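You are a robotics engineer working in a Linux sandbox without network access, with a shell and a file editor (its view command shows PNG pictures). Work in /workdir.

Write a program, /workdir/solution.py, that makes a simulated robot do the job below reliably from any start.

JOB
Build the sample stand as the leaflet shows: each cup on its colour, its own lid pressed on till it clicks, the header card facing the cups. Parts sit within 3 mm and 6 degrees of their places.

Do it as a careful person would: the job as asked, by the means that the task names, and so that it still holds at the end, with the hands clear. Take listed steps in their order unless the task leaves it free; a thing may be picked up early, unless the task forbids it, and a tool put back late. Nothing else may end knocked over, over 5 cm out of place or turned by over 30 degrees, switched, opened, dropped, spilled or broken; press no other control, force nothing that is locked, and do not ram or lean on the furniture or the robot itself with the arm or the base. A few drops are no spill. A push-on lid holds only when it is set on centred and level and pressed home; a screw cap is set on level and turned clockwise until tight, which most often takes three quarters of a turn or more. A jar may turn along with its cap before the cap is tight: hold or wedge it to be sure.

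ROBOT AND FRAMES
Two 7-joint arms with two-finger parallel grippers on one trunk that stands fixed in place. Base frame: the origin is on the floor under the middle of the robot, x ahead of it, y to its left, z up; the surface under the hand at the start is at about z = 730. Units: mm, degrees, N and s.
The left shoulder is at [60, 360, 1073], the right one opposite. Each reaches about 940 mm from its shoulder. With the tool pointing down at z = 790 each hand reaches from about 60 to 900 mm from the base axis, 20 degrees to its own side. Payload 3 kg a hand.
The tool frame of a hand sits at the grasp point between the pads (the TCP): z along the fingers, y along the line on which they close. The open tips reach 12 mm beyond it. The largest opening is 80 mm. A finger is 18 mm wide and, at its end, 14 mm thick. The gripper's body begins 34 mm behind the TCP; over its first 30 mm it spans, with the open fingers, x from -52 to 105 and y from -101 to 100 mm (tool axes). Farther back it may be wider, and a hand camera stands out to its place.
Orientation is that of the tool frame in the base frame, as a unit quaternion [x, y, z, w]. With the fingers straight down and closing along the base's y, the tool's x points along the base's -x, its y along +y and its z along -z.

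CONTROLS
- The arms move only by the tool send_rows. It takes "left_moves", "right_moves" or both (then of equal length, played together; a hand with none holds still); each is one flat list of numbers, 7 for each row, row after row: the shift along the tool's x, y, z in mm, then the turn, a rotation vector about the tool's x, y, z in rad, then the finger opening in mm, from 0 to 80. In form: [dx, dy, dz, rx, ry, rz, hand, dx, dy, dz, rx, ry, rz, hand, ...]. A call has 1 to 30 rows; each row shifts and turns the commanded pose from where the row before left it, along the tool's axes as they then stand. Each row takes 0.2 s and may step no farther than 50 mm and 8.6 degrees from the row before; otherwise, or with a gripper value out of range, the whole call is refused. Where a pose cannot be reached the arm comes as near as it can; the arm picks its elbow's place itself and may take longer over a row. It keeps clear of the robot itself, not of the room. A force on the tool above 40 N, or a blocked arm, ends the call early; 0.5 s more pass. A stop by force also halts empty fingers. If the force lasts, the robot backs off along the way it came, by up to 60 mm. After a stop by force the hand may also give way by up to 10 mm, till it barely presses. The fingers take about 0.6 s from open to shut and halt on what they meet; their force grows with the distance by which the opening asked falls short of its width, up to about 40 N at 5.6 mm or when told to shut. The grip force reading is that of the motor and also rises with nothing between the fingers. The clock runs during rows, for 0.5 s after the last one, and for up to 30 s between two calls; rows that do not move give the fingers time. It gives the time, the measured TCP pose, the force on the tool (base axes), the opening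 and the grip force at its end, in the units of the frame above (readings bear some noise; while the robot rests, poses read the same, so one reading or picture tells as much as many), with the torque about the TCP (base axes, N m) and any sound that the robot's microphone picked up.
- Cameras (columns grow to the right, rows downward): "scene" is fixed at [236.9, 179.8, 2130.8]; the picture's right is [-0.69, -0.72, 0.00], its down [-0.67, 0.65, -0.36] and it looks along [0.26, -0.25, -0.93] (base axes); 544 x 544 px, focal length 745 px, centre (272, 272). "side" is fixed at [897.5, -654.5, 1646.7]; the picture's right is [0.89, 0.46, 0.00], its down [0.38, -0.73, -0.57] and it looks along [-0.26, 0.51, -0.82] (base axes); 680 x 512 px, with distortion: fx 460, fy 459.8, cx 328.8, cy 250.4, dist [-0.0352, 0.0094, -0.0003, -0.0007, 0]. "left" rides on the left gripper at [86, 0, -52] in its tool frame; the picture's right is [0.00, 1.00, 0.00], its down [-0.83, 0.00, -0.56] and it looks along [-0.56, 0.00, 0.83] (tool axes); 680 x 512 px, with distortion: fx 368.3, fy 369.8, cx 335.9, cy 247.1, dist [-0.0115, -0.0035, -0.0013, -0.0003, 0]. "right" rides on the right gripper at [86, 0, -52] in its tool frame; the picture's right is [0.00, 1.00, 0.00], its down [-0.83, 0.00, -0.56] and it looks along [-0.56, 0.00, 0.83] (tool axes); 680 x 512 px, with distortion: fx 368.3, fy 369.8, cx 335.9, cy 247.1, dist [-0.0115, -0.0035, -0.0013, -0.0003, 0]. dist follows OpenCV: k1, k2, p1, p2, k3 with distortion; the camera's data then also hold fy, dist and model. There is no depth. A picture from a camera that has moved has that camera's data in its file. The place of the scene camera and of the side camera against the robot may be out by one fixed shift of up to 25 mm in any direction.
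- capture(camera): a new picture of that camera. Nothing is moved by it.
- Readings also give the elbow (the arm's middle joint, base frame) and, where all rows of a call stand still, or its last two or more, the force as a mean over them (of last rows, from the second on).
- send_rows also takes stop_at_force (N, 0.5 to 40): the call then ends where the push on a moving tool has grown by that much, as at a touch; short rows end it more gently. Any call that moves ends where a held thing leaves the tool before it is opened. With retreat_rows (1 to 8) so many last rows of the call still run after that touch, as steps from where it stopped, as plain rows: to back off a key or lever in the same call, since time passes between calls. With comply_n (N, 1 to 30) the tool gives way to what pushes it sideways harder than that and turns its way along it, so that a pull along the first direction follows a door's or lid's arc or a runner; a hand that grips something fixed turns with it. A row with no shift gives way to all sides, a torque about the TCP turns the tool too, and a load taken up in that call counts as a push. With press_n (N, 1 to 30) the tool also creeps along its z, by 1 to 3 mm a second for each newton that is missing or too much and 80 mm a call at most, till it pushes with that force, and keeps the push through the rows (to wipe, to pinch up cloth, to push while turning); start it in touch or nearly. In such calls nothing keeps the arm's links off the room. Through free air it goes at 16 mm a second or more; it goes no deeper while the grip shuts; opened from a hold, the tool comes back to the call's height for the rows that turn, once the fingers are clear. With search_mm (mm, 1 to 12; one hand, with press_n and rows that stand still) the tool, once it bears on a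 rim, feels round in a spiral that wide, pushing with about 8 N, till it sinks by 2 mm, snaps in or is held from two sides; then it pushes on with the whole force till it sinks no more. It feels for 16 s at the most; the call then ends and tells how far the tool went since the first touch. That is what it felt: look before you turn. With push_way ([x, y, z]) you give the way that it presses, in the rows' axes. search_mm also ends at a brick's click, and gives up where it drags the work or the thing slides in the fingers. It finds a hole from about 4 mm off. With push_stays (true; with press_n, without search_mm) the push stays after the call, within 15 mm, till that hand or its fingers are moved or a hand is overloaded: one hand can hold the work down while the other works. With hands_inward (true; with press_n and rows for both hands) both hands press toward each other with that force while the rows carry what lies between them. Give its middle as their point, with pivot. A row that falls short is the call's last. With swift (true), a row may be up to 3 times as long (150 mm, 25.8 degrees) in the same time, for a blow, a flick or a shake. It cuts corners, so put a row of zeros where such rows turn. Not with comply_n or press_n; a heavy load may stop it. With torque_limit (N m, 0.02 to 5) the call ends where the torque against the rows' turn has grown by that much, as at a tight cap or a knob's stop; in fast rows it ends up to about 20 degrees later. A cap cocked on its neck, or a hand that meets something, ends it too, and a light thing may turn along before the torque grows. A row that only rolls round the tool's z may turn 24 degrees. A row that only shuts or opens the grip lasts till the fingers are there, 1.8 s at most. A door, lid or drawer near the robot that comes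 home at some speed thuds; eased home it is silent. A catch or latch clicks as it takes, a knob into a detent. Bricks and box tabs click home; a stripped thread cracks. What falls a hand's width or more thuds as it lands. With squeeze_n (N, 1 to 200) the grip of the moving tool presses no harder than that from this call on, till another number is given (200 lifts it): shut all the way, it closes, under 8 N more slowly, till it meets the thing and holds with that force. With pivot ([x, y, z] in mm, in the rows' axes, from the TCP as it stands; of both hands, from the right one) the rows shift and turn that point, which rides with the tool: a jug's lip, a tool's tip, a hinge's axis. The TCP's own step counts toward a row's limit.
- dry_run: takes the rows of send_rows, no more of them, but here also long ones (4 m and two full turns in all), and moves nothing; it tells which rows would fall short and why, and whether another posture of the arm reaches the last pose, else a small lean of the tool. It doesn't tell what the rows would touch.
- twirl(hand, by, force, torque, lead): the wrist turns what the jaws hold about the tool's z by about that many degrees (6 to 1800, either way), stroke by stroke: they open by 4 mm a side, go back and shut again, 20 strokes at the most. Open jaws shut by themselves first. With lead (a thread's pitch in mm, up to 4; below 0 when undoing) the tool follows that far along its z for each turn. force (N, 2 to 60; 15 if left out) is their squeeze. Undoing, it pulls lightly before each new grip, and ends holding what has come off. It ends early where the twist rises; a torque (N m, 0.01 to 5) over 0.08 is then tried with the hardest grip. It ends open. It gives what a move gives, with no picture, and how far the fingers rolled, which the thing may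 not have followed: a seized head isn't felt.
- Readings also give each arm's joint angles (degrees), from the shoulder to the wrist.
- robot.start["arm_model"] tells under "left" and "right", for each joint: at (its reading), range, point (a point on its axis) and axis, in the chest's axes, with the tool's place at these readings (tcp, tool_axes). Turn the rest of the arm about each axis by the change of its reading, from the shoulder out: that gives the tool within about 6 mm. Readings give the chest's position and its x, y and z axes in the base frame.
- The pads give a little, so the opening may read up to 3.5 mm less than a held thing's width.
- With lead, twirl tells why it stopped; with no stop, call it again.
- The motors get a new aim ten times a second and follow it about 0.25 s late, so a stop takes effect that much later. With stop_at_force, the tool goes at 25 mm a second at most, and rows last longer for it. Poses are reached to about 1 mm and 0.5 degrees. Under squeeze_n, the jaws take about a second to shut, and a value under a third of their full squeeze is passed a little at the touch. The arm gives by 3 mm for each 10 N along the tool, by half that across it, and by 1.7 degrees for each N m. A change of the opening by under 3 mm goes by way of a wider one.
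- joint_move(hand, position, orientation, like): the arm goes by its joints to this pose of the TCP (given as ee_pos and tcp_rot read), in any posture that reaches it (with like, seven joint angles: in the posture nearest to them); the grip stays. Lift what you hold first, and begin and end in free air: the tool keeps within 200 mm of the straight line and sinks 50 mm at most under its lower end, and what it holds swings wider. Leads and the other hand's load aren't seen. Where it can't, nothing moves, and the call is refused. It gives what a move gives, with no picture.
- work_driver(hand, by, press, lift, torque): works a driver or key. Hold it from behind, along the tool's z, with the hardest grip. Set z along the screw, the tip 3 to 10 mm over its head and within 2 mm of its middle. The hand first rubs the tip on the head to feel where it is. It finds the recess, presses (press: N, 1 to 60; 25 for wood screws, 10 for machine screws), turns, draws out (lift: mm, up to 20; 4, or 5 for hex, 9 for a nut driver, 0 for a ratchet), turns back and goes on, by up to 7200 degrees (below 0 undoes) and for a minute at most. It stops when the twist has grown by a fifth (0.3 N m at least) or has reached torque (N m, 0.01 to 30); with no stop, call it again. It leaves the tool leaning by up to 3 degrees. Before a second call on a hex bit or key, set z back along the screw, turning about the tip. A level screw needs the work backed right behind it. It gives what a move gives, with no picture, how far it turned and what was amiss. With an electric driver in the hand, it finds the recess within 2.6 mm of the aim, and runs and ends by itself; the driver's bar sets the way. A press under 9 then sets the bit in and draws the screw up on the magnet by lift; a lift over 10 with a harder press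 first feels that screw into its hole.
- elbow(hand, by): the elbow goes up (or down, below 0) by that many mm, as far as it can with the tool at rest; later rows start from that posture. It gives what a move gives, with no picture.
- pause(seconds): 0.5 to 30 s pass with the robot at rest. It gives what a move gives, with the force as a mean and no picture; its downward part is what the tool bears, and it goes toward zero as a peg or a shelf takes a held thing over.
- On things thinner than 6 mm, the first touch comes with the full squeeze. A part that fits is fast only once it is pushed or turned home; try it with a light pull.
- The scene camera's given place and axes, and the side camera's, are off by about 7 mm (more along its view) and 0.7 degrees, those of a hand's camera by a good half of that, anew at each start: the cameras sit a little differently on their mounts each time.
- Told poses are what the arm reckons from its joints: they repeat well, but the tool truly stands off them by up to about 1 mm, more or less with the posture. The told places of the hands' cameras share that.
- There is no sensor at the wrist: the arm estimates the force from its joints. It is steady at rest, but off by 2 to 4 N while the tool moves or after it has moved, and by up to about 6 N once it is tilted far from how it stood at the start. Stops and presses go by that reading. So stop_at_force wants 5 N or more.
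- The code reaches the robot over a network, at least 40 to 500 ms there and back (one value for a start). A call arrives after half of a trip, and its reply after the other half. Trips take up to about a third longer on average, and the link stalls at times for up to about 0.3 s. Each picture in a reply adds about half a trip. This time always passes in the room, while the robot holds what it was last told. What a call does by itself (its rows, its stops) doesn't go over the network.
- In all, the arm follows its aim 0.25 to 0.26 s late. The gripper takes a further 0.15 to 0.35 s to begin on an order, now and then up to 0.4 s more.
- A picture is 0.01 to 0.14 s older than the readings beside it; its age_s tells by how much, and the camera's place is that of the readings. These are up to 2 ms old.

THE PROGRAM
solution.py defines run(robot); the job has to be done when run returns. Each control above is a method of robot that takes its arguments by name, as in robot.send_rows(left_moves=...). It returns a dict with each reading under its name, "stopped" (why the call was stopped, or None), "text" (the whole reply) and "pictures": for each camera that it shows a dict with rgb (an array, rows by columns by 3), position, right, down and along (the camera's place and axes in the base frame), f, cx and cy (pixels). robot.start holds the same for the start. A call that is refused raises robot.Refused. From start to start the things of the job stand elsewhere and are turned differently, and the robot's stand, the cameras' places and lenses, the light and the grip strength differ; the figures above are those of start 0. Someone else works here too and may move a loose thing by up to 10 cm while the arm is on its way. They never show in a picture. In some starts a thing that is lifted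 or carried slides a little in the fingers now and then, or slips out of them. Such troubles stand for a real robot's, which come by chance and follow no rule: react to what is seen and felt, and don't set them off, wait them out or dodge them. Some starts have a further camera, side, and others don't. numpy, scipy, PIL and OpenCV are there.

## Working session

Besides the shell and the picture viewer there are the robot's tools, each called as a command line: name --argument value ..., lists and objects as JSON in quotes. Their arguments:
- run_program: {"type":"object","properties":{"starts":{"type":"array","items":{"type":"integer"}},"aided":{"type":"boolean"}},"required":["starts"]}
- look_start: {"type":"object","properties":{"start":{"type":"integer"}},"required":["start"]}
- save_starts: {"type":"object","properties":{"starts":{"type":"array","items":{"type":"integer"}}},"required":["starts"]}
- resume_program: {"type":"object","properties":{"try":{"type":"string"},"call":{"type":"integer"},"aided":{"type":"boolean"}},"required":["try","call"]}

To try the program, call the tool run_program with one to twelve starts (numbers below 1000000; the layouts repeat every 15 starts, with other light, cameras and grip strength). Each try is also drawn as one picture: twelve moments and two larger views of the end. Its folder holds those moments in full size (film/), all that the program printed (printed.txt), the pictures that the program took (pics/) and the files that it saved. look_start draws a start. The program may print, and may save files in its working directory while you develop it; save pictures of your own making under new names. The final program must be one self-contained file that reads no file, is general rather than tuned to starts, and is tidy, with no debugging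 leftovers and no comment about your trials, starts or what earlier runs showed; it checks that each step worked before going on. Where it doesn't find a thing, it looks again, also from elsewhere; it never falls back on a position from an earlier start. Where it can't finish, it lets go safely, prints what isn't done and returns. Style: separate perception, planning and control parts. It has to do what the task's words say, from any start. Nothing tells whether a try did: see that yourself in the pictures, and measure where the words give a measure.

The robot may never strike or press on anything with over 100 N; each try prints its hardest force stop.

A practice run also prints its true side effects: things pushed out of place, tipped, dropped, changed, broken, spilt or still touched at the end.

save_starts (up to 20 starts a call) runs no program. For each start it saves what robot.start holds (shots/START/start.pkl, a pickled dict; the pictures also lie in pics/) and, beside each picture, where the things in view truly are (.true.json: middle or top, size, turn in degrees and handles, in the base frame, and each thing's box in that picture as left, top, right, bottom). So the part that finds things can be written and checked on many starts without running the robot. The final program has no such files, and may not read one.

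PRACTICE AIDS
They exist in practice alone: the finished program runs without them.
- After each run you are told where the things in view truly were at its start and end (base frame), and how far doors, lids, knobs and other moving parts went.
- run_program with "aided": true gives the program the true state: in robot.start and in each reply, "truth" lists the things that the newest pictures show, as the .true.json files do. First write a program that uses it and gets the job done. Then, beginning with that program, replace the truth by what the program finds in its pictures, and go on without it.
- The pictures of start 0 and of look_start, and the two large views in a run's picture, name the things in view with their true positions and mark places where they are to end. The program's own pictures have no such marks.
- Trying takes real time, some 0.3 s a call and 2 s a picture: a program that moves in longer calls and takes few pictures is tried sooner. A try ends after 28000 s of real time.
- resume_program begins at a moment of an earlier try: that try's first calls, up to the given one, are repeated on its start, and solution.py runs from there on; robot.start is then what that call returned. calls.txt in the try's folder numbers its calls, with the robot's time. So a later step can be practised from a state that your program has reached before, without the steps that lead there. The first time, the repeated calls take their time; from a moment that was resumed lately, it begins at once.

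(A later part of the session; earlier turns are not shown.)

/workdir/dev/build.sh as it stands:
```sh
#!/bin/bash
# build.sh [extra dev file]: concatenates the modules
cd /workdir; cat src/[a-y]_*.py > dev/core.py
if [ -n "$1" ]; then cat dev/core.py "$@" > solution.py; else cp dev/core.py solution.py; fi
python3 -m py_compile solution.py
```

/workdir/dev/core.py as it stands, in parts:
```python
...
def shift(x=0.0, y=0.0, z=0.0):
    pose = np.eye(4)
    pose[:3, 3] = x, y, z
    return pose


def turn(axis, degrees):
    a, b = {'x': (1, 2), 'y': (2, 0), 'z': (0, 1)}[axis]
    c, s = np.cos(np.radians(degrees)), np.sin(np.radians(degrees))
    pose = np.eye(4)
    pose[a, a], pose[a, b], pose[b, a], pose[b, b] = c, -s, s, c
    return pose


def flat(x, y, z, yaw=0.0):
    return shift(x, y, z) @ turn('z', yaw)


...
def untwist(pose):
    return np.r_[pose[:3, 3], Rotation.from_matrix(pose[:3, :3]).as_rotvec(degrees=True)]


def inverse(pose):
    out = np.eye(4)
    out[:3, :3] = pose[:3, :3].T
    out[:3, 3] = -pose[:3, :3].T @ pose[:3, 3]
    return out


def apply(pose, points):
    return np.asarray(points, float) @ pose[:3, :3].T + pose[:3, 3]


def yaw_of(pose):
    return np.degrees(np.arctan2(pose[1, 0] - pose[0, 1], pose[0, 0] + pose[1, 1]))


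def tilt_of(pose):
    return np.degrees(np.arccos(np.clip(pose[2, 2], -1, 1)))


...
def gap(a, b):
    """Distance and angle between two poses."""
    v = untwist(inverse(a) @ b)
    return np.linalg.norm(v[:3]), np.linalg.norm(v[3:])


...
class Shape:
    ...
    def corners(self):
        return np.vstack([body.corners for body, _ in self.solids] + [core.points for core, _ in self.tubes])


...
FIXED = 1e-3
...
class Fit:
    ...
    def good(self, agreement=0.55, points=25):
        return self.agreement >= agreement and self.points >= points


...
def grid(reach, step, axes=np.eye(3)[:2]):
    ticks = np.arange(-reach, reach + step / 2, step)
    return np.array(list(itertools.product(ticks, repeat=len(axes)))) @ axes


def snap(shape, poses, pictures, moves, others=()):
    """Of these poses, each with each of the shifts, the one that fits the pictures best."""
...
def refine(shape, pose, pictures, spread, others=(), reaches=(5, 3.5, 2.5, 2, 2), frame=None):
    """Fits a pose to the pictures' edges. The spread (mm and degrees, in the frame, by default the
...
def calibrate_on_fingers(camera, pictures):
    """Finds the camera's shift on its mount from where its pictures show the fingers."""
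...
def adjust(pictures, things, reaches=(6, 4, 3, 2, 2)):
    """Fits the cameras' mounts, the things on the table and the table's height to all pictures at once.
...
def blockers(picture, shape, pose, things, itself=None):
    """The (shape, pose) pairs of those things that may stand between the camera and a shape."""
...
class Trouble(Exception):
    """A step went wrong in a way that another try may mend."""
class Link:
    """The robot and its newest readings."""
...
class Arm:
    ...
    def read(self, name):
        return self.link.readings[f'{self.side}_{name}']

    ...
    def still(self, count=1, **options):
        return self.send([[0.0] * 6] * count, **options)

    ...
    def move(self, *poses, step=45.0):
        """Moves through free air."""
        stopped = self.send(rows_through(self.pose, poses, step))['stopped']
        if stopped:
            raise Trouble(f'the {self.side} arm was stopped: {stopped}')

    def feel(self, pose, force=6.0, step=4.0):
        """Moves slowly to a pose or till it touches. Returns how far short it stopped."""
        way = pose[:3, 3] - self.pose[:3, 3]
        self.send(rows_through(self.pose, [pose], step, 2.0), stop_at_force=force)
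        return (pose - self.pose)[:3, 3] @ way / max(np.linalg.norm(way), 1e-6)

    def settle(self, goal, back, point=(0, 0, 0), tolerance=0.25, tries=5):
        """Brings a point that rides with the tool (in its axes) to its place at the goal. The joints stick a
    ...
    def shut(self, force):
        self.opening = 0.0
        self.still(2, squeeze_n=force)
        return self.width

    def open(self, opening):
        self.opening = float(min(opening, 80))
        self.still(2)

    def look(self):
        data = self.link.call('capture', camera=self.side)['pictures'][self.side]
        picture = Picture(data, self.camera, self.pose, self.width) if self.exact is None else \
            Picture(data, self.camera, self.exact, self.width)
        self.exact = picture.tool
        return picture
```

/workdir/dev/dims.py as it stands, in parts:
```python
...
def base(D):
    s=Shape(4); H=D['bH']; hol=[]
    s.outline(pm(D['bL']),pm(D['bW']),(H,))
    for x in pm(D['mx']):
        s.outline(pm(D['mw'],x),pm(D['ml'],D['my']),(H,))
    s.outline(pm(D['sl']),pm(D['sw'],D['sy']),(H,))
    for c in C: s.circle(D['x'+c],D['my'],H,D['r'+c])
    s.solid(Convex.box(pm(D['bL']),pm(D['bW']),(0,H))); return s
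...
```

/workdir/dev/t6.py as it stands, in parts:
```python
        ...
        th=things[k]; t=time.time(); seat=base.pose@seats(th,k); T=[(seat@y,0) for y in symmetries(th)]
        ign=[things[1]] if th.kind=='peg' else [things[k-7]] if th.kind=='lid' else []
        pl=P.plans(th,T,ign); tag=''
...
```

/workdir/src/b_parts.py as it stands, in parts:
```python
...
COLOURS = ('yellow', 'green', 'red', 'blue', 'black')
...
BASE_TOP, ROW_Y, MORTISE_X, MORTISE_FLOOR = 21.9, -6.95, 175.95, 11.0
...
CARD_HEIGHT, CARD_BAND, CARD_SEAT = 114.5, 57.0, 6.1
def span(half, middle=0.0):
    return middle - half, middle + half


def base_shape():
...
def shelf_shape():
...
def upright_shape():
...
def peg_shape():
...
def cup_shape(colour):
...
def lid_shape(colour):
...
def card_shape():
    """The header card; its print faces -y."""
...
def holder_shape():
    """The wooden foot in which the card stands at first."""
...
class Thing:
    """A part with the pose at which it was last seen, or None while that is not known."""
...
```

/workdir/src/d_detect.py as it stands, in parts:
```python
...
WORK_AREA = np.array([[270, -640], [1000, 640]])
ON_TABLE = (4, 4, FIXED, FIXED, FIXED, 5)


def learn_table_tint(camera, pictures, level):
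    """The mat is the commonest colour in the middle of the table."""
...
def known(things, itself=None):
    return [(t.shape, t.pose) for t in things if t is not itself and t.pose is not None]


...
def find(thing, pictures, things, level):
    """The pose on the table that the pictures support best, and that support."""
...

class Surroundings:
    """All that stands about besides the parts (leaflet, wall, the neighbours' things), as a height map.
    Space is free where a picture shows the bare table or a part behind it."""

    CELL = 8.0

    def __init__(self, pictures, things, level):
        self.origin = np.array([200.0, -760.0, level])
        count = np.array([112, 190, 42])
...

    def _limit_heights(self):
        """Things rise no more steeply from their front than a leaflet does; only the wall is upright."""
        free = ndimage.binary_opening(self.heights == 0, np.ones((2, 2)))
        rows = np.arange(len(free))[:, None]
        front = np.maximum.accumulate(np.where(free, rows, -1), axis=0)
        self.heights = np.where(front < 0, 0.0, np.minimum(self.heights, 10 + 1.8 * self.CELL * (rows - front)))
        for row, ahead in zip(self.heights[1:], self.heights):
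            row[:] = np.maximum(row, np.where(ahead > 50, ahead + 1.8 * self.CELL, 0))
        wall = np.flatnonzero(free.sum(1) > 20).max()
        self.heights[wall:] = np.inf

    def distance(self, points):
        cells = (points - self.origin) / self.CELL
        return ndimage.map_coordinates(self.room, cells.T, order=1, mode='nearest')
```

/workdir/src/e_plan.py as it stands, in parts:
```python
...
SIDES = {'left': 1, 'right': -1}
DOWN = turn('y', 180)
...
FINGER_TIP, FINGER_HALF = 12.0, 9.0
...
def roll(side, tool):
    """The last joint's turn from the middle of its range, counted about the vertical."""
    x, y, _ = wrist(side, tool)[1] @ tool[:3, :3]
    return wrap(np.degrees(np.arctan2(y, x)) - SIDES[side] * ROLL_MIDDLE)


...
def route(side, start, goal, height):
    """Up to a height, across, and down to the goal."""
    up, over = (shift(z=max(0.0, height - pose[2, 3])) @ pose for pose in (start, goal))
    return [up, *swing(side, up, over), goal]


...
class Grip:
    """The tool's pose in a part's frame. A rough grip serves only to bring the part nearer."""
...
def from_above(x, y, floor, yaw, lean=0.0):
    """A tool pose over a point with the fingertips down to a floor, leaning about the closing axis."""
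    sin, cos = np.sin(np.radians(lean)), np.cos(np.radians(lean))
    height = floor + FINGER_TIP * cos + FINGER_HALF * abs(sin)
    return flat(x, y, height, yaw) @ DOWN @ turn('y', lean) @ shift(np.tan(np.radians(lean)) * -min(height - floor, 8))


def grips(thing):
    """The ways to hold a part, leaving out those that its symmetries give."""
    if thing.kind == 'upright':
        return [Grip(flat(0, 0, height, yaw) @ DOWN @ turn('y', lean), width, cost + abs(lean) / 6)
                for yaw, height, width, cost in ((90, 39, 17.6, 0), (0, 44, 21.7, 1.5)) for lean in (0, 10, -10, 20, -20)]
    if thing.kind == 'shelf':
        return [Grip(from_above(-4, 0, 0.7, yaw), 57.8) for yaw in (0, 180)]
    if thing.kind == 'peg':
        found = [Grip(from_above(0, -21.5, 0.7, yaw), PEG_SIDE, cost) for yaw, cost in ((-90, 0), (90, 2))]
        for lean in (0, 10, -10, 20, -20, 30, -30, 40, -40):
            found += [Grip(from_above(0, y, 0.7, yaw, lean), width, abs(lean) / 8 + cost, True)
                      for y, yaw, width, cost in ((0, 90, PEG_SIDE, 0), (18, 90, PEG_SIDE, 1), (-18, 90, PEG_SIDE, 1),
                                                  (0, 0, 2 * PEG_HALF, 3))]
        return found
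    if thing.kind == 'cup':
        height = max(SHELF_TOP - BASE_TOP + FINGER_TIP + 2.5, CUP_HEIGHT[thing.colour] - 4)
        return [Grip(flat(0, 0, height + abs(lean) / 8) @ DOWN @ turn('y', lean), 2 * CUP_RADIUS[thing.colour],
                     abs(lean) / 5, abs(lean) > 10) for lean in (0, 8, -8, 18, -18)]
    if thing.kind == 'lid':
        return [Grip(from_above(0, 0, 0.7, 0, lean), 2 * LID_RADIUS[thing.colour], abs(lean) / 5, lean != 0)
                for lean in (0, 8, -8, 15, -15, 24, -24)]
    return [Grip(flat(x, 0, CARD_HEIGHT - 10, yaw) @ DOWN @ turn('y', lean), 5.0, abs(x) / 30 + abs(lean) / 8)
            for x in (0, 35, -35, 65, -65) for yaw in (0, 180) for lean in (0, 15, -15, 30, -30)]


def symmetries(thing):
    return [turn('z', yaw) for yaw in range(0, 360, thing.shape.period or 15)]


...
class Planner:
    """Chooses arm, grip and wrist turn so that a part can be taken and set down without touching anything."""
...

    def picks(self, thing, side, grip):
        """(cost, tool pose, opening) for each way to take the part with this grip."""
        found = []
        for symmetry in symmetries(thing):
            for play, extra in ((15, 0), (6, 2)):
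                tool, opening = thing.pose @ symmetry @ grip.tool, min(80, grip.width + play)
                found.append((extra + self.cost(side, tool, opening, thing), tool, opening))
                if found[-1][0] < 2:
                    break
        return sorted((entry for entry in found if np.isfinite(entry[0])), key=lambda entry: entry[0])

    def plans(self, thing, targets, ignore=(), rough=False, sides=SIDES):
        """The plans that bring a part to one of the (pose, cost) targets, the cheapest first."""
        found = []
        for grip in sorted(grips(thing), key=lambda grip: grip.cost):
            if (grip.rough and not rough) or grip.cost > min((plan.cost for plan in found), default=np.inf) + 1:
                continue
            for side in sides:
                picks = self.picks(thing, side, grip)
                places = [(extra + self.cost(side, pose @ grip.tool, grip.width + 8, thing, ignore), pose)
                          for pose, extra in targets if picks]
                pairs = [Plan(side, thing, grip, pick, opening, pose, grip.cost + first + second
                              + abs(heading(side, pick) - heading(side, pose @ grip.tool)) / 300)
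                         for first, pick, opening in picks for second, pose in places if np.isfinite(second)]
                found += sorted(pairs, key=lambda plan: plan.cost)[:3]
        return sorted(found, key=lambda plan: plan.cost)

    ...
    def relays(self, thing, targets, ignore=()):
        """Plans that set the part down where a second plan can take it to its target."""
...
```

View /workdir/dev/a.png

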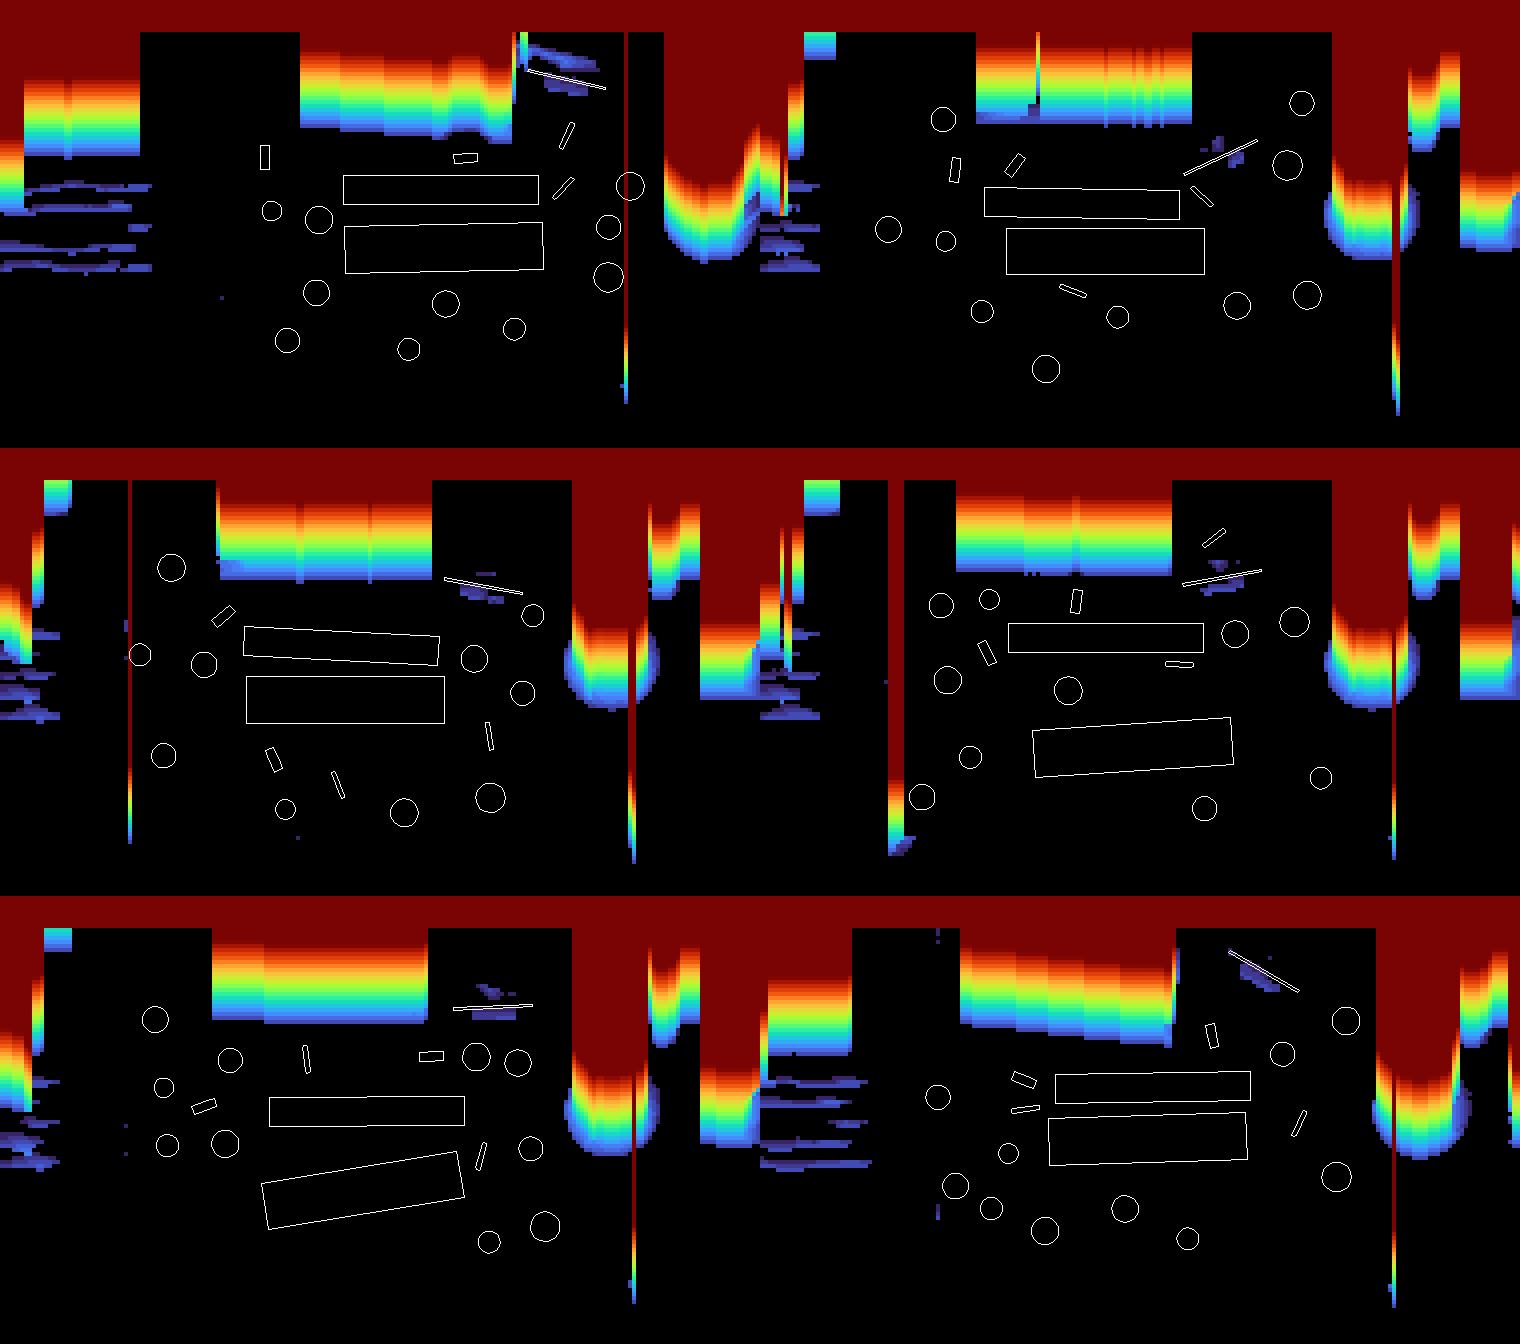

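```bash
cd /workdir; python3 - <<'E'
p='src/d_detect.py'; s=open(p).read()
i=s.index("    def _limit_heights(self):"); j=s.index("    def distance(self, points):")
s=s[:i]+'''    def _limit_heights(self):
        """The pictures only bound the heights. Wide things are leaflets that lean back to the wall; the rest is low."""
        free = ndimage.binary_opening(self.heights == 0, np.ones((2, 2)))
        rows = np.arange(len(free))[:, None]
        front = np.maximum.accumulate(np.where(free, rows, -1), axis=0)
        heights = np.where((front >= 0) & ndimage.binary_opening(self.heights > 0, np.ones((2, 2))), self.heights, 0.0)
        wide = ndimage.binary_opening(ndimage.maximum_filter1d(heights > 0, 6, axis=0), np.ones((1, 32))) & (heights > 0)
        ramp = 1.8 * self.CELL * np.cumsum(np.maximum.accumulate(wide, axis=0), axis=0) - 10
        self.heights = np.where(ramp > 0, ramp, np.minimum(heights, 72))
        self.heights[np.flatnonzero(free.sum(1) > 20).max():] = np.inf

'''+s[j:]
s=s.replace('''class Surroundings:''','''def confirm(thing, pose, pictures, others, spread, frame=None, reach=2.4):
    """Fits a pose that is known to a few mm to close pictures."""
    fits = [refine(thing.shape, start, pictures, spread, others, frame=frame)
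            for start in (pose, snap(thing.shape, [pose], pictures, grid(reach, 0.4), others))]
    return max(fits, key=lambda fit: fit.agreement)


def fit_in_hand(thing, held, picture, others):
    """The pose in the tool frame of a thing between the fingers, where it may have slid or swung."""
    hand = picture.hand
    fit = refine(thing.shape, hand @ held, [picture], IN_HAND, others, (8, 6, 4, 3, 2, 2), hand)
    if not fit.good(0.75):
        swings = [hand @ turn('y', angle) @ held for angle in sorted(np.arange(-15, 16, 2.5), key=abs)]
        pose = snap(thing.shape, swings, [picture], grid(12, 0.6, hand[:3, [0, 2]].T), others)
        fit = max(fit, refine(thing.shape, pose, [picture], IN_HAND, others, (6, 4, 3, 2, 2), hand),
                  key=lambda fit: fit.agreement)
    return Fit(inverse(hand) @ fit.pose, fit.agreement, fit.points)


class Surroundings:''')
s=s.replace("ON_TABLE = (4, 4, FIXED, FIXED, FIXED, 5)\n","ON_TABLE = (4, 4, FIXED, FIXED, FIXED, 5)\nSTANDING = (3, 3, 0.4, FIXED, FIXED, 3)\nIN_HAND = (3, 0.3, 3, 0.5, 3, 0.5)\n")
open(p,'w').write(s)

p='src/e_plan.py'; s=open(p).read()
s=s.replace('''        return [Grip(from_above(-4, 0, 0.7, yaw), 57.8) for yaw in (0, 180)]
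''','''        return [Grip(from_above(x, 0, 0.7, yaw + half), width, cost)
                for x, yaw, width, cost in ((-4, 0, 57.8, 0), (21.7, 90, 25.5, 6)) for half in (0, 180)]
''')
i=s.index("    def picks(self"); j=s.index("    def plans(self")
s=s[:i]+'''    def picks(self, thing, side, grip):
        """(cost, tool pose, opening) for each way to take the part with this grip. Fingers that come
        askew turn a peg or an upright straight as they shut."""
        skews = (0, 12, -12, 24, -24, 36, -36) if thing.kind in ('peg', 'upright') and grip.width < 20 else (0,)
        found = []
        for symmetry in symmetries(thing):
            tool, ways = thing.pose @ symmetry @ grip.tool, []
            for skew, (play, extra) in itertools.product(skews, ((14, 0), (6, 2))):
                if abs(skew) / 6 + extra < min((way[0] for way in ways), default=np.inf):
                    angle, centre = np.radians(abs(skew)), shift(*tool[:3, 3])
                    opening = min(80, grip.width / np.cos(angle) + 2 * FINGER_HALF * np.tan(angle) + play)
                    askew = centre @ turn('z', skew) @ inverse(centre) @ tool
                    ways.append((abs(skew) / 6 + extra + self.cost(side, askew, opening, thing), askew, opening))
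            found.append(min(ways, key=lambda way: way[0]))
        return [way for way in found if np.isfinite(way[0])]

'''+s[j:]
open(p,'w').write(s)
E
cat > src/g_job.py <<'E'


# ======================================================================================
# The job
# ======================================================================================

TABLE, TRAVEL_HEIGHT = 730.0, 215.0
PARKING = (400, 520, 1020, 0)
SURVEY = ((400, 400, 1000, 0), (400, 110, 1000, 0), (650, 110, 1000, 0), (650, 400, 1000, 0),
          (810, 430, 1040, -90), (560, 300, 960, -90), (660, 170, 980, -165))
SQUEEZE = {'upright': 30, 'shelf': 200, 'peg': 20, 'cup': 8, 'lid': 20, 'card': 30}
UP = np.array([0.0, 0.0, 1.0])


def mirrored(side, x, y, z, yaw):
    """A pose of the left hand, pointing down, or its mirror image for the right one."""
    return flat(x, SIDES[side] * y, z, SIDES[side] * yaw) @ DOWN


def raised(pose, height):
    return shift(z=height) @ pose


@dataclass
class Hold:
    """A part between an arm's fingers, with its pose in the tool frame."""
    arm: Arm
    thing: Thing
    held: np.ndarray
    width: float

    @property
    def pose(self):
        return self.arm.pose @ self.held

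    def tool_for(self, pose):
        return pose @ inverse(self.held)


class Workbench:
    """What is where, and the looking and moving that all steps share."""

    def __init__(self, robot):
        link = Link(robot)
        self.arms = {side: Arm(link, side) for side in SIDES}
        self.base, self.shelf = Thing('base', base_shape()), Thing('shelf', shelf_shape())
        self.card, self.holder = Thing('card', card_shape()), Thing('holder', holder_shape())
        self.uprights = [Thing('upright', upright_shape()) for _ in range(2)]
        self.pegs = [Thing('peg', peg_shape()) for _ in range(2)]
        self.cups = [Thing('cup', cup_shape(colour), colour) for colour in COLOURS]
        self.lids = [Thing('lid', lid_shape(colour), colour) for colour in COLOURS]
        self.parts = [self.base, self.shelf, self.card, *self.cups, *self.uprights, *self.lids, *self.pegs]
        self.things = [*self.parts, self.holder]
        self.level, self.planner = TABLE, None

    def others(self, picture, thing, pose):
        return blockers(picture, thing.shape, pose, self.things, thing)

    def travel(self, arm, goal, step=45.0):
        for other in self.arms.values():
            if other is not arm:
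                self.park(other)
        arm.move(*route(arm.side, arm.pose, goal, self.level + TRAVEL_HEIGHT), step=step)

    def park(self, arm):
        goal = mirrored(arm.side, *PARKING)
        if gap(arm.pose, goal)[0] > 30:
            arm.move(*route(arm.side, arm.pose, goal, self.level + TRAVEL_HEIGHT))

    def tour(self, arm):
        pictures = []
        for view in SURVEY:
            self.travel(arm, mirrored(arm.side, *view))
            pictures.append(arm.look())
        return pictures

    def survey(self):
        """Looks over the table with both hands, calibrates their cameras and finds the parts."""
        pictures = []
        for arm in self.arms.values():
            own = self.tour(arm)
            calibrate_on_fingers(arm.camera, own[:3])
            learn_table_tint(arm.camera, own, self.level)
            pictures += own
        for thing in self.parts:
            backing, pose = find(thing, pictures, self.things, self.level)
            thing.pose = pose if backing > 0.3 else None
            if thing is self.base:
                self.level += adjust(pictures, [thing], (10, 8, 6, 4, 3, 2))
            if thing is self.card:
                self.holder.pose = raised(thing.pose, -CARD_SEAT)
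        self.level += adjust(pictures, [thing for thing in self.things if thing.pose is not None])
        self.planner = Planner(self.things, Surroundings(pictures, self.things, self.level), self.level)

    def see_again(self, thing, picture):
        """Updates the pose of a part that stands on the table. False if it isn't there any more."""
        fit = confirm(thing, thing.pose, [picture], self.others(picture, thing, thing.pose), STANDING)
        if fit.good():
            thing.pose = fit.pose
        return fit.good()

    def see_base(self, hold, picture):
        others = [(hold.thing.shape, picture.hand @ hold.held), *known([t for t in self.things if t.seat is not None])]
        fit = confirm(self.base, self.base.pose, [picture], others, (1, 1, 0.4, 0.03, 0.03, 0.2))
        if not fit.good(0.4):
            raise Trouble('the base is not where it was')
        self.base.pose = fit.pose
        for thing in self.things:
            if thing.seat is not None:
                thing.pose = fit.pose @ thing.seat

    def see_hold(self, hold, picture):
        fit = fit_in_hand(hold.thing, hold.held, picture, ())
        if not fit.good(0.4):
            raise Trouble(f'the {hold.thing} is not in the fingers')
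        hold.held = fit.pose

    def pick(self, plan):
        arm, thing, expected = self.arms[plan.side], plan.thing, plan.thing.pose
        arm.opening = plan.opening
        self.travel(arm, raised(plan.pick, 65))
        if not self.see_again(thing, arm.look()):
            raise Trouble(f'the {thing} is not where it was')
        tool = thing.pose @ inverse(expected) @ plan.pick
        clear = apply(thing.pose, thing.shape.corners())[:, 2].max() - tool[2, 3] + FINGER_TIP + 8
        arm.move(raised(tool, clear + 12), raised(tool, clear), step=20)
        arm.settle(raised(tool, clear), 8 * UP, tolerance=0.8, tries=1)
        if arm.feel(tool, 7) > 2.5:
            raise Trouble(f'the fingers met something on the way to the {thing}')
        width = arm.shut(SQUEEZE[thing.kind])
        if not plan.grip.width - 5 < width < plan.grip.width + 2:
            raise Trouble(f'the fingers missed the {thing}')
        thing.pose = thing.seat = None
        arm.move(raised(arm.pose, 25), step=8)
        return Hold(arm, thing, inverse(plan.grip.tool), width)

    def let_go(self, hold, play=8):
        arm = hold.arm
        hold.thing.pose = hold.pose
        arm.open(hold.width + play)
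        arm.move(raised(arm.pose, 20), step=8)
        arm.move(raised(arm.pose, 40), step=20)

    def fetch(self, thing, seats, ignore=()):
        """Takes the part so that it can go to one of the (seat, cost) pairs. Returns the hold and that seat."""
        for _ in range(3):
            targets = [(self.base.pose @ seat @ symmetry, cost) for seat, cost in seats for symmetry in symmetries(thing)]
            plans = self.planner.plans(thing, targets, ignore)
            if plans:
                return self.pick(plans[0]), inverse(self.base.pose) @ plans[0].target
            plans = self.planner.relays(thing, targets, ignore)
            if not plans:
                break
            self.set_down(self.pick(plans[0]), plans[0].target)
        raise Trouble(f'no hand can take the {thing} to its place')

    def set_down(self, hold, pose):
        self.travel(hold.arm, raised(hold.tool_for(pose), 30), 30)
        self.see_hold(hold, hold.arm.look())
        hold.arm.feel(raised(hold.tool_for(pose), -1), 5)
        self.let_go(hold)
        hold.thing.pose = flat(*hold.thing.pose[:2, 3], self.level, yaw_of(hold.thing.pose))

    def hover(self, hold, seat, offset):
        """Carries the part to an offset from its seat, and measures both part and base there."""
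        self.travel(hold.arm, shift(*offset) @ hold.tool_for(self.base.pose @ seat), 30)
        picture = hold.arm.look()
        self.see_hold(hold, picture)
        self.see_base(hold, picture)
        return picture

    def see_seated(self, thing, seat, arm, spread=(2, 2, 3, 2, 2, 2)):
        picture = arm.look()
        pose = self.base.pose @ seat
        fit = confirm(thing, pose, [picture], self.others(picture, thing, pose), spread)
        thing.pose, thing.seat = fit.pose, inverse(self.base.pose) @ fit.pose
        return fit, untwist(inverse(pose) @ fit.pose)
E
cat > dev/log.py <<'E'


# ---- development only ----
import pickle as _pk, time as _time
np.set_printoptions(precision=2, suppress=True, linewidth=200)
_T0 = _time.time(); _N = [0]; _C = [0]
def note(*a): print(f'[c{_C[0]} p{_N[0]} {_time.time()-_T0:.0f}s]', *a, flush=True)
def _wrap(cls, name, after):
    old = getattr(cls, name) if isinstance(cls, type) else cls[name]
    def new(*a, **k):
        r = old(*a, **k); after(r, *a, **k); return r
    setattr(cls, name, new) if isinstance(cls, type) else cls.__setitem__(name, new)
def _call(r, self, control, **k):
    _C[0] += 1
    extra = [l for l in r['text'].split('\n') if l and not l.startswith(('left_', 'right_', 'time_s', 'chest'))]
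    if control != 'capture' and extra and extra != ['every row is in reach']: note(' ', control, {a: b for a, b in k.items() if 'moves' not in a}, ' | '.join(extra)[:260])
_wrap(Link, 'call', _call)
def _look(p, self):
    _N[0] += 1
    _pk.dump(dict(rgb=cv2.imencode('.png', p.rgb)[1], told=p.told, tool=p.tool, opening=p.opening, side=self.side, corr=self.camera.correction, tint=self.camera.table_tint, focal=p.focal, centre=p.centre, dist=p.distortion), open(f'p{_N[0]}.pkl', 'wb'))
_wrap(Arm, 'look', _look)
def _dump(tag, thing, start, fit):
    _pk.dump(dict(kind=thing.kind, colour=thing.colour, start=start, pose=fit.pose), open(f'f{_N[0]}_{tag}_{thing.kind}.pkl', 'wb'))
    note(' ', tag, thing, f'agree {fit.agreement:.2f}/{fit.points}', 'moved', untwist(inverse(start) @ fit.pose) if tag == 'see' else untwist(fit.pose @ inverse(start)))
_wrap(globals(), 'confirm', lambda r, thing, pose, *a, **k: _dump('see', thing, pose, r))
_wrap(globals(), 'fit_in_hand', lambda r, thing, held, *a, **k: _dump('hand', thing, held, r))
_wrap(Arm, 'settle', lambda r, self, goal, *a, **k: note('  settle', round(r, 2), untwist(inverse(goal) @ self.pose)))
_wrap(Arm, 'feel', lambda r, self, goal, *a, **k: note('  feel short', round(r, 2), untwist(inverse(goal) @ self.pose), 'F', self.force))
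_wrap(Arm, 'shut', lambda r, self, f: note('  shut', r, self.read('finger_force')))
_oldpick = Workbench.pick
def _pick(self, plan, *a, **k):
    note('PICK', plan.thing, plan.side, 'cost', round(plan.cost, 1), 'at', plan.pick[:3, 3].round(), 'lean', round(180 - tilt_of(plan.pick)), 'roll', round(roll(plan.side, plan.pick)), round(roll(plan.side, plan.place)), 'w', plan.grip.width, round(plan.opening), 'to', plan.target[:2, 3].round())
    return _oldpick(self, plan, *a, **k)
Workbench.pick = _pick
def save_state(b, name):
    _pk.dump(dict(level=b.level, poses=[(t.pose, t.seat) for t in b.things], heights=b.planner.surroundings.heights, cams={s: (a.camera.correction, a.camera.table_tint, a.camera.told_mount, a.opening) for s, a in b.arms.items()}), open(f'state_{name}.pkl', 'wb'))
    note('STATE', name)
def load_state(b, blob):
    S = _pk.loads(blob); b.level = S['level']
    for t, (p, s) in zip(b.things, S['poses']): t.pose, t.seat = p, s
    for s, a in b.arms.items():
        a.camera.correction, a.camera.table_tint, m, a.opening = S['cams'][s]; a.camera.mounts = [untwist(m)] * 7
    U = Surroundings.__new__(Surroundings); U.origin = np.array([200.0, -760.0, b.level]); U.heights = S['heights']
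    U.room = 8 * (ndimage.distance_transform_edt(~(8 * np.arange(42) < U.heights[..., None])) - 0.5)
    b.planner = Planner(b.things, U, b.level)
E
cat > dev/x1.py <<'E'


def run(robot):
    b = Workbench(robot); b.survey(); save_state(b, 'survey')
    free = [flat(x, ROW_Y, MORTISE_FLOOR) for x in span(MORTISE_X)]
    for th in b.uprights:
        hold, seat = b.fetch(th, [(s, 0) for s in free]); arm = hold.arm
        free = [s for s in free if gap(s, seat)[0] > 50]
        b.hover(hold, seat, UP * (BASE_TOP - MORTISE_FLOOR + 14))
        entry = hold.tool_for(raised(b.base.pose @ seat, BASE_TOP - MORTISE_FLOOR + 2.5))
        arm.move(entry, step=10)
        for k in range(5):
            arm.settle(entry, 8 * UP, hold.held[:3, 3], 0.15, 1)
        short = arm.feel(raised(entry, -24), 6)
        note('bottom at', (inverse(b.base.pose) @ hold.pose)[:3, 3])
        if short > 18:
            arm.still(2, press_n=10, search_mm=3)
        else:
            arm.still(3, press_n=8)
        note('bottom at', (inverse(b.base.pose) @ hold.pose)[:3, 3], arm.force)
        b.let_go(hold)
        b.see_seated(th, seat, arm); note('seat', untwist(th.seat))
    save_state(b, 'uprights')
E
dev/build.sh dev/log.py dev/x1.py; cd dev;  sed -i "s/ign=\[things\[1\]\] if th.kind=='peg' else/ign=[things[1],things[8],things[9]] if th.kind=='peg' else [things[1]] if th.kind=='cup' else/" t6.py; (python3 t6.py '[0,1,2,3,4]' > o1.txt &  python3 t6.py '[6,7,10,11,14]' > o2.txt; wait); cat o1.txt o2.txt | tr -s ' ' | sed 's/[a-z]* [lr] c[0-3]\.[0-9] | //g'
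```

```text
== 0 upr RELAYcard NONE 7s| 
== 1 she l c6.0 | peg r c9.1 | peg RELAY r c13.6 lean20 5s| redcup l c1.8 lean8 | grelid RELAY r c7.3 lean15 | 
== 2 peg l c4.0 | blacup l c2.1 lean8 | yellid RELAY r c6.5 lean15 2s| 
== 3 yelcup l c4.4 lean8 | car r c4.0 | 
== 4 peg NONE 2s| peg NONE 3s| 
== 6 she r c6.0 | peg NONE 3s| redlid RELAY r c1.9 lean8 | 
== 7 she l c6.6 | peg NONE 3s| 
== 10 she l c6.6 | peg r c4.8 | blucup l c1.7 lean8 | card NONE 4s| 
== 11 peg RELAY l c6.7 lean10 2s| peg NONE 4s| redlid r c4.8 | 
== 14 she r c6.0 | peg l c8.7 | car r c10.4 lean30 | 
```

run_program --starts '[8,3,6]'

```text
start 8: the program ran to its end; ended at 138 s after 72 calls; force stops 0; side effects: none; picture: runs/007_start8/film.png
truly, at the start (base frame, mm): sample stand base middle [589.0, 15.0, 741.0], turned -90.0 degrees; holed shelf middle [703.0, -22.0, 734.0], turned -90.0 degrees; wooden upright middle [781.0, 161.0, 758.0], turned -78.0 degrees; dark cross peg middle [782.0, 91.0, 734.0], turned -96.0 degrees; wooden upright middle [658.0, 367.0, 758.0], turned 100.0 degrees; dark cross peg middle [778.0, -195.0, 734.0], turned 178.0 degrees; header card middle [881.0, -260.0, 793.0], turned -85.0 degrees; yellow sample cup middle [645.0, 269.0, 751.0], turned -175.0 degrees; green sample cup middle [431.0, -6.0, 753.0], turned 155.0 degrees; red sample cup middle [863.0, 345.0, 755.0], turned -24.0 degrees; blue sample cup middle [462.0, 263.0, 758.0], turned -75.0 degrees; black sample cup middle [545.0, 422.0, 762.0], turned -43.0 degrees; yellow cup lid middle [459.0, -282.0, 737.0], turned -125.0 degrees; green cup lid middle [747.0, -324.0, 737.0], turned 67.0 degrees; red cup lid middle [428.0, -196.0, 737.0], turned -117.0 degrees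; blue cup lid middle [630.0, -346.0, 737.0], turned 89.0 degrees
truly, at the end (base frame, mm): sample stand base middle [589.0, 15.0, 741.0], turned -90.0 degrees; holed shelf middle [703.0, -22.0, 734.0], turned -90.0 degrees; wooden upright middle [582.0, 191.0, 768.0], turned -90.0 degrees; dark cross peg middle [782.0, 91.0, 734.0], turned -96.0 degrees; wooden upright middle [582.0, -161.0, 768.0], turned 90.0 degrees; dark cross peg middle [778.0, -195.0, 734.0], turned 178.0 degrees; header card middle [881.0, -260.0, 793.0], turned -85.0 degrees; yellow sample cup middle [645.0, 269.0, 751.0], turned -175.0 degrees; green sample cup middle [431.0, -6.0, 753.0], turned 155.0 degrees; red sample cup middle [863.0, 345.0, 755.0], turned -24.0 degrees; blue sample cup middle [462.0, 263.0, 758.0], turned -75.0 degrees; black sample cup middle [545.0, 422.0, 762.0], turned -43.0 degrees; yellow cup lid middle [459.0, -282.0, 737.0], turned -125.0 degrees; green cup lid middle [747.0, -324.0, 737.0], turned 67.0 degrees; red cup lid middle [428.0, -196.0, 737.0], turned -117.0 degrees; blue cup lid middle [630.0, -346.0, 737.0], turned 89.0 degrees
e_n': 30} left joints allow a turn about the tool's z of: [260.0, -140.0]
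[c56 p18 122s]   shut 17.7 29.3
[c57 p18 124s]   send_rows {} left joints allow a turn about the tool's z of: [260.0, -140.0]
[c58 p18 132s]   send_rows {} left joints allow a turn about the tool's z of: [280.0, -90.0]
[c59 p18 134s]   send_rows {} left joints allow a turn about the tool's z of: [280.0, -90.0]
[c60 p19 135s]   hand upright agree 0.85/155 moved [ 0.98  0.06 -0.69  0.26  0.05 -0.05]
[c60 p19 135s]   see base agree 1.00/232 moved [ 0.13  0.46 -0.16 -0.01 -0.   -0.06]
[c61 p19 136s]   send_rows {} left joints allow a turn about the tool's z of: [280.0, -90.0]
[c62 p19 138s]   send_rows {} left joints allow a turn about the tool's z of: [280.0, -90.0]
[c62 p19 138s]   settle 0.93 [-0.21 -0.9  -0.47  0.04  0.26  0.15]
[c63 p19 139s]   send_rows {} left joints allow a turn about the tool's z of: [280.0, -90.0]
[c63 p19 139s]   settle 0.67 [-0.1   0.69  0.53  0.03  0.26 -0.43]
[c64 p19 140s]   send_rows {} left joints allow a turn about the tool's z of: [280.0, -90.0]
[c64 p19 140s]   settle 0.84 [ 0.29 -0.8  -0.57  0.03 -0.2   0.14]
[c65 p19 142s]   send_rows {} left joints allow a turn about the tool's z of: [280.0, -90.0]
[c65 p19 142s]   settle 0.39 [ 0.1   0.3  -0.27  0.04  0.26  0.15]
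[c66 p19 143s]   send_rows {} left joints allow a turn about the tool's z of: [280.0, -90.0]
[c66 p19 143s]   settle 0.11 [ 0.3   0.09  0.13  0.03 -0.31  0.14]
[c67 p19 145s]   send_rows {'stop_at_force': 6} left joints allow a turn about the tool's z of: [280.0, -90.0] | stopped in row 5 (left hand): the force on the tool changed by as much as was asked; the commanded pose now lies on the row's line, as far along as the tool got
[c67 p19 145s]   feel short 10.17 [  0.29   0.04 -10.17  -0.08  -0.31  -0.43] F [0.  0.9 1.1]
[c67 p19 145s] bottom at [175.91  -7.04  10.56]
[c68 p19 147s]   send_rows {'press_n': 8} left joints allow a turn about the tool's z of: [280.0, -90.0]
[c68 p19 147s] bottom at [176.01  -6.84  10.46] [-2.3  3.6  8.8]
[c69 p19 148s]   send_rows {} left joints allow a turn about the tool's z of: [280.0, -90.0]
[c70 p19 149s]   send_rows {} left joints allow a turn about the tool's z of: [280.0, -90.0]
[c71 p19 150s]   send_rows {} left joints allow a turn about the tool's z of: [280.0, -90.0]
[c72 p20 152s]   see upright agree 0.91/151 moved [ 0.16  0.03  0.05  0.63 -0.08  0.26]
[c72 p20 152s] seat [176.11  -6.92  11.05   0.63  -0.08   0.26]
[c72 p20 152s] STATE uprights

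start 3: the program ran to its end; ended at 135 s after 73 calls; force stops 0; side effects: none; picture: runs/007_start3/film.png
truly, at the start (base frame, mm): sample stand base middle [452.0, -13.0, 741.0], turned 38.0 degrees; holed shelf middle [712.0, -85.0, 734.0], turned -90.0 degrees; wooden upright middle [572.0, 215.0, 758.0], turned 72.0 degrees; dark cross peg middle [650.0, -223.0, 734.0], turned -164.0 degrees; wooden upright middle [778.0, 227.0, 758.0], turned -130.0 degrees; dark cross peg middle [695.0, -331.0, 734.0], turned 6.0 degrees; header card middle [879.0, -357.0, 793.0], turned -120.0 degrees; yellow sample cup middle [866.0, 247.0, 751.0], turned 37.0 degrees; green sample cup middle [695.0, 166.0, 753.0], turned -137.0 degrees; red sample cup middle [788.0, 79.0, 755.0], turned -168.0 degrees; blue sample cup middle [661.0, 270.0, 758.0], turned 51.0 degrees; black sample cup middle [480.0, 229.0, 762.0], turned 129.0 degrees; yellow cup lid middle [454.0, -283.0, 737.0], turned 89.0 degrees; green cup lid middle [665.0, -462.0, 737.0], turned 79.0 degrees; red cup lid middle [512.0, -460.0, 737.0], turned 46.0 degrees; blue cup lid middle [767.0, -334.0, 737.0], turned -66.0 degrees
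truly, at the end (base frame, mm): sample stand base middle [452.0, -13.0, 741.0], turned 38.0 degrees; holed shelf middle [712.0, -85.0, 734.0], turned -90.0 degrees; wooden upright middle [318.0, -127.0, 768.0], turned 38.0 degrees; dark cross peg middle [650.0, -223.0, 734.0], turned -164.0 degrees; wooden upright middle [593.0, 91.0, 768.0], turned -142.0 degrees; dark cross peg middle [695.0, -331.0, 734.0], turned 6.0 degrees; header card middle [879.0, -357.0, 793.0], turned -120.0 degrees; yellow sample cup middle [866.0, 247.0, 751.0], turned 37.0 degrees; green sample cup middle [695.0, 166.0, 753.0], turned -137.0 degrees; red sample cup middle [788.0, 79.0, 755.0], turned -168.0 degrees; blue sample cup middle [661.0, 270.0, 758.0], turned 51.0 degrees; black sample cup middle [480.0, 229.0, 762.0], turned 129.0 degrees; yellow cup lid middle [454.0, -283.0, 737.0], turned 89.0 degrees; green cup lid middle [665.0, -462.0, 737.0], turned 79.0 degrees; red cup lid middle [512.0, -460.0, 737.0], turned 46.0 degrees; blue cup lid middle [767.0, -334.0, 737.0], turned -66.0 degrees
.08] F [0.7 0.9 1.9]
[c58 p18 125s]   send_rows {'squeeze_n': 30} right joints allow a turn about the tool's z of: [240.0, -110.0]
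[c58 p18 125s]   shut 17.9 27.8
[c59 p18 127s]   send_rows {} right joints allow a turn about the tool's z of: [240.0, -110.0]
[c60 p18 135s]   send_rows {} right joints allow a turn about the tool's z of: [200.0, -170.0]
[c61 p19 137s]   hand upright agree 0.93/152 moved [ 1.5  -0.04 -1.81 -0.31 -1.04  0.04]
[c61 p19 137s]   see base agree 1.00/213 moved [ 0.4  -0.4   0.22 -0.    0.01  0.01]
[c62 p19 138s]   send_rows {} right joints allow a turn about the tool's z of: [250.0, -170.0]
[c63 p19 139s]   send_rows {} right joints allow a turn about the tool's z of: [250.0, -170.0]
[c63 p19 139s]   settle 0.75 [-0.14 -0.71 -0.19  0.03  0.45 -0.01]
[c64 p19 141s]   send_rows {} right joints allow a turn about the tool's z of: [250.0, -170.0]
[c64 p19 141s]   settle 0.47 [-0.15 -0.21 -0.39  0.19 -0.27 -0.01]
[c65 p19 142s]   send_rows {} right joints allow a turn about the tool's z of: [250.0, -170.0]
[c65 p19 142s]   settle 0.81 [ 0.63  0.41 -0.08 -0.22 -0.07 -0.01]
[c66 p19 143s]   send_rows {} right joints allow a turn about the tool's z of: [250.0, -170.0]
[c66 p19 143s]   settle 0.4 [-0.62  0.06  0.   -0.02  0.35  0.09]
[c67 p19 144s]   send_rows {} right joints allow a turn about the tool's z of: [250.0, -170.0]
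[c67 p19 144s]   settle 0.37 [ 0.34 -0.2   0.62  0.19 -0.27  0.09]
[c68 p19 146s]   send_rows {'stop_at_force': 6} right joints allow a turn about the tool's z of: [250.0, -180.0] | stopped in row 5 (right hand): the force on the tool changed by as much as was asked; the commanded pose now lies on the row's line, as far along as the tool got
[c68 p19 146s]   feel short 10.1 [  0.94  -0.44 -10.07  -0.17  -0.22   0.09] F [1.1 0.7 1.2]
[c68 p19 146s] bottom at [-175.67   -7.56   10.48]
[c69 p19 148s]   send_rows {'press_n': 8} right joints allow a turn about the tool's z of: [250.0, -180.0]
[c69 p19 148s] bottom at [-175.56   -6.93   10.28] [ 2.1 -1.9  9.1]
[c70 p19 149s]   send_rows {} right joints allow a turn about the tool's z of: [250.0, -180.0]
[c71 p19 150s]   send_rows {} right joints allow a turn about the tool's z of: [250.0, -170.0]
[c72 p19 151s]   send_rows {} right joints allow a turn about the tool's z of: [250.0, -120.0]
[c73 p20 152s]   see upright agree 0.91/149 moved [ 0.53  0.21 -0.92 -0.56 -0.39  0.08]
[c73 p20 152s] seat [-175.42   -6.74   10.08   -0.56   -0.39    0.08]
[c73 p20 152s] STATE uprights

start 6: the program ran to its end; ended at 156 s after 71 calls; force stops 0; side effects: none; picture: runs/007_start6/film.png
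truly, at the start (base frame, mm): sample stand base middle [586.0, -40.0, 741.0], turned -91.0 degrees; holed shelf middle [712.0, -35.0, 734.0], turned -90.0 degrees; wooden upright middle [703.0, 219.0, 758.0], turned -178.0 degrees; dark cross peg middle [928.0, -304.0, 734.0], turned -31.0 degrees; wooden upright middle [776.0, 47.0, 758.0], turned 177.0 degrees; dark cross peg middle [681.0, -385.0, 734.0], turned 124.0 degrees; header card middle [829.0, -329.0, 793.0], turned -81.0 degrees; yellow sample cup middle [796.0, 199.0, 751.0], turned 168.0 degrees; green sample cup middle [643.0, 223.0, 753.0], turned 88.0 degrees; red sample cup middle [664.0, 333.0, 755.0], turned -150.0 degrees; blue sample cup middle [424.0, 168.0, 758.0], turned 15.0 degrees; black sample cup middle [549.0, 277.0, 762.0], turned 77.0 degrees; yellow cup lid middle [455.0, 0.0, 737.0], turned -48.0 degrees; green cup lid middle [633.0, -306.0, 737.0], turned -91.0 degrees; red cup lid middle [789.0, -39.0, 737.0], turned -168.0 degrees; blue cup lid middle [533.0, -310.0, 737.0], turned -109.0 degrees
truly, at the end (base frame, mm): sample stand base middle [586.0, -40.0, 741.0], turned -91.0 degrees; holed shelf middle [712.0, -35.0, 734.0], turned -90.0 degrees; wooden upright middle [581.0, 137.0, 768.0], turned -90.0 degrees; dark cross peg middle [928.0, -304.0, 734.0], turned -31.0 degrees; wooden upright middle [577.0, -216.0, 768.0], turned 89.0 degrees; dark cross peg middle [681.0, -385.0, 734.0], turned 124.0 degrees; header card middle [829.0, -329.0, 793.0], turned -81.0 degrees; yellow sample cup middle [796.0, 199.0, 751.0], turned 168.0 degrees; green sample cup middle [643.0, 223.0, 753.0], turned 88.0 degrees; red sample cup middle [664.0, 333.0, 755.0], turned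 -150.0 degrees; blue sample cup middle [424.0, 168.0, 758.0], turned 15.0 degrees; black sample cup middle [549.0, 277.0, 762.0], turned 77.0 degrees; yellow cup lid middle [455.0, 0.0, 737.0], turned -48.0 degrees; green cup lid middle [633.0, -306.0, 737.0], turned -91.0 degrees; red cup lid middle [789.0, -39.0, 737.0], turned -168.0 degrees; blue cup lid middle [533.0, -310.0, 737.0], turned -109.0 degrees
 -0.1   0.73 -0.23  0.01 -0.19] F [-0.8  0.5  1. ]
[c56 p18 138s]   send_rows {'squeeze_n': 30} left joints allow a turn about the tool's z of: [240.0, -110.0]
[c56 p18 138s]   shut 21.8 26.3
[c57 p18 140s]   send_rows {} left joints allow a turn about the tool's z of: [240.0, -110.0]
[c58 p18 149s]   send_rows {} left joints allow a turn about the tool's z of: [180.0, -170.0]
[c59 p19 150s]   hand upright agree 0.88/126 moved [-0.66  0.16 -0.17  0.04  1.01 -0.1 ]
[c59 p19 150s]   see base agree 1.00/140 moved [ 0.12 -0.26  0.24 -0.   -0.   -0.13]
[c60 p19 152s]   send_rows {} left joints allow a turn about the tool's z of: [180.0, -170.0]
[c61 p19 154s]   send_rows {} left joints allow a turn about the tool's z of: [180.0, -170.0]
[c61 p19 154s]   settle 0.33 [ 0.14 -0.15  0.48  0.11  0.13  0.11]
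[c62 p19 156s]   send_rows {} left joints allow a turn about the tool's z of: [180.0, -170.0]
[c62 p19 156s]   settle 0.5 [-0.17 -0.55 -0.12 -0.29 -0.28  0.11]
[c63 p19 157s]   send_rows {} left joints allow a turn about the tool's z of: [180.0, -170.0]
[c63 p19 157s]   settle 0.16 [-0.26  0.15 -0.02  0.03  0.21  0.11]
[c64 p19 159s]   send_rows {} left joints allow a turn about the tool's z of: [180.0, -170.0]
[c64 p19 159s]   settle 0.37 [-0.27  0.15 -0.52  0.03 -0.12 -0.21]
[c65 p19 161s]   send_rows {} left joints allow a turn about the tool's z of: [180.0, -170.0]
[c65 p19 161s]   settle 0.34 [-0.15  0.25  0.38  0.03 -0.12 -0.21]
[c66 p19 164s]   send_rows {'stop_at_force': 6} left joints allow a turn about the tool's z of: [180.0, -170.0] | stopped in row 6 (left hand): the force on the tool changed by as much as was asked; the commanded pose now lies on the row's line, as far along as the tool got
[c66 p19 164s]   feel short 9.62 [-0.53  0.26 -9.61  0.03 -0.12  0.27] F [-1.2  0.2 -0.7]
[c66 p19 164s] bottom at [176.4   -6.72  10.02]
[c67 p19 167s]   send_rows {'press_n': 8} left joints allow a turn about the tool's z of: [180.0, -170.0]
[c67 p19 167s] bottom at [176.48  -6.62   9.82] [-3.8  2.5  8.8]
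[c68 p19 169s]   send_rows {} left joints allow a turn about the tool's z of: [180.0, -170.0]
[c69 p19 170s]   send_rows {} left joints allow a turn about the tool's z of: [180.0, -170.0]
[c70 p19 171s]   send_rows {} left joints allow a turn about the tool's z of: [180.0, -170.0]
[c71 p20 172s]   see upright agree 0.96/135 moved [ 0.18  0.31 -0.84 -0.03 -0.45 -0.37]
[c71 p20 172s] seat [176.13  -6.64  10.16  -0.03  -0.45  -0.37]
[c71 p20 172s] STATE uprights
```

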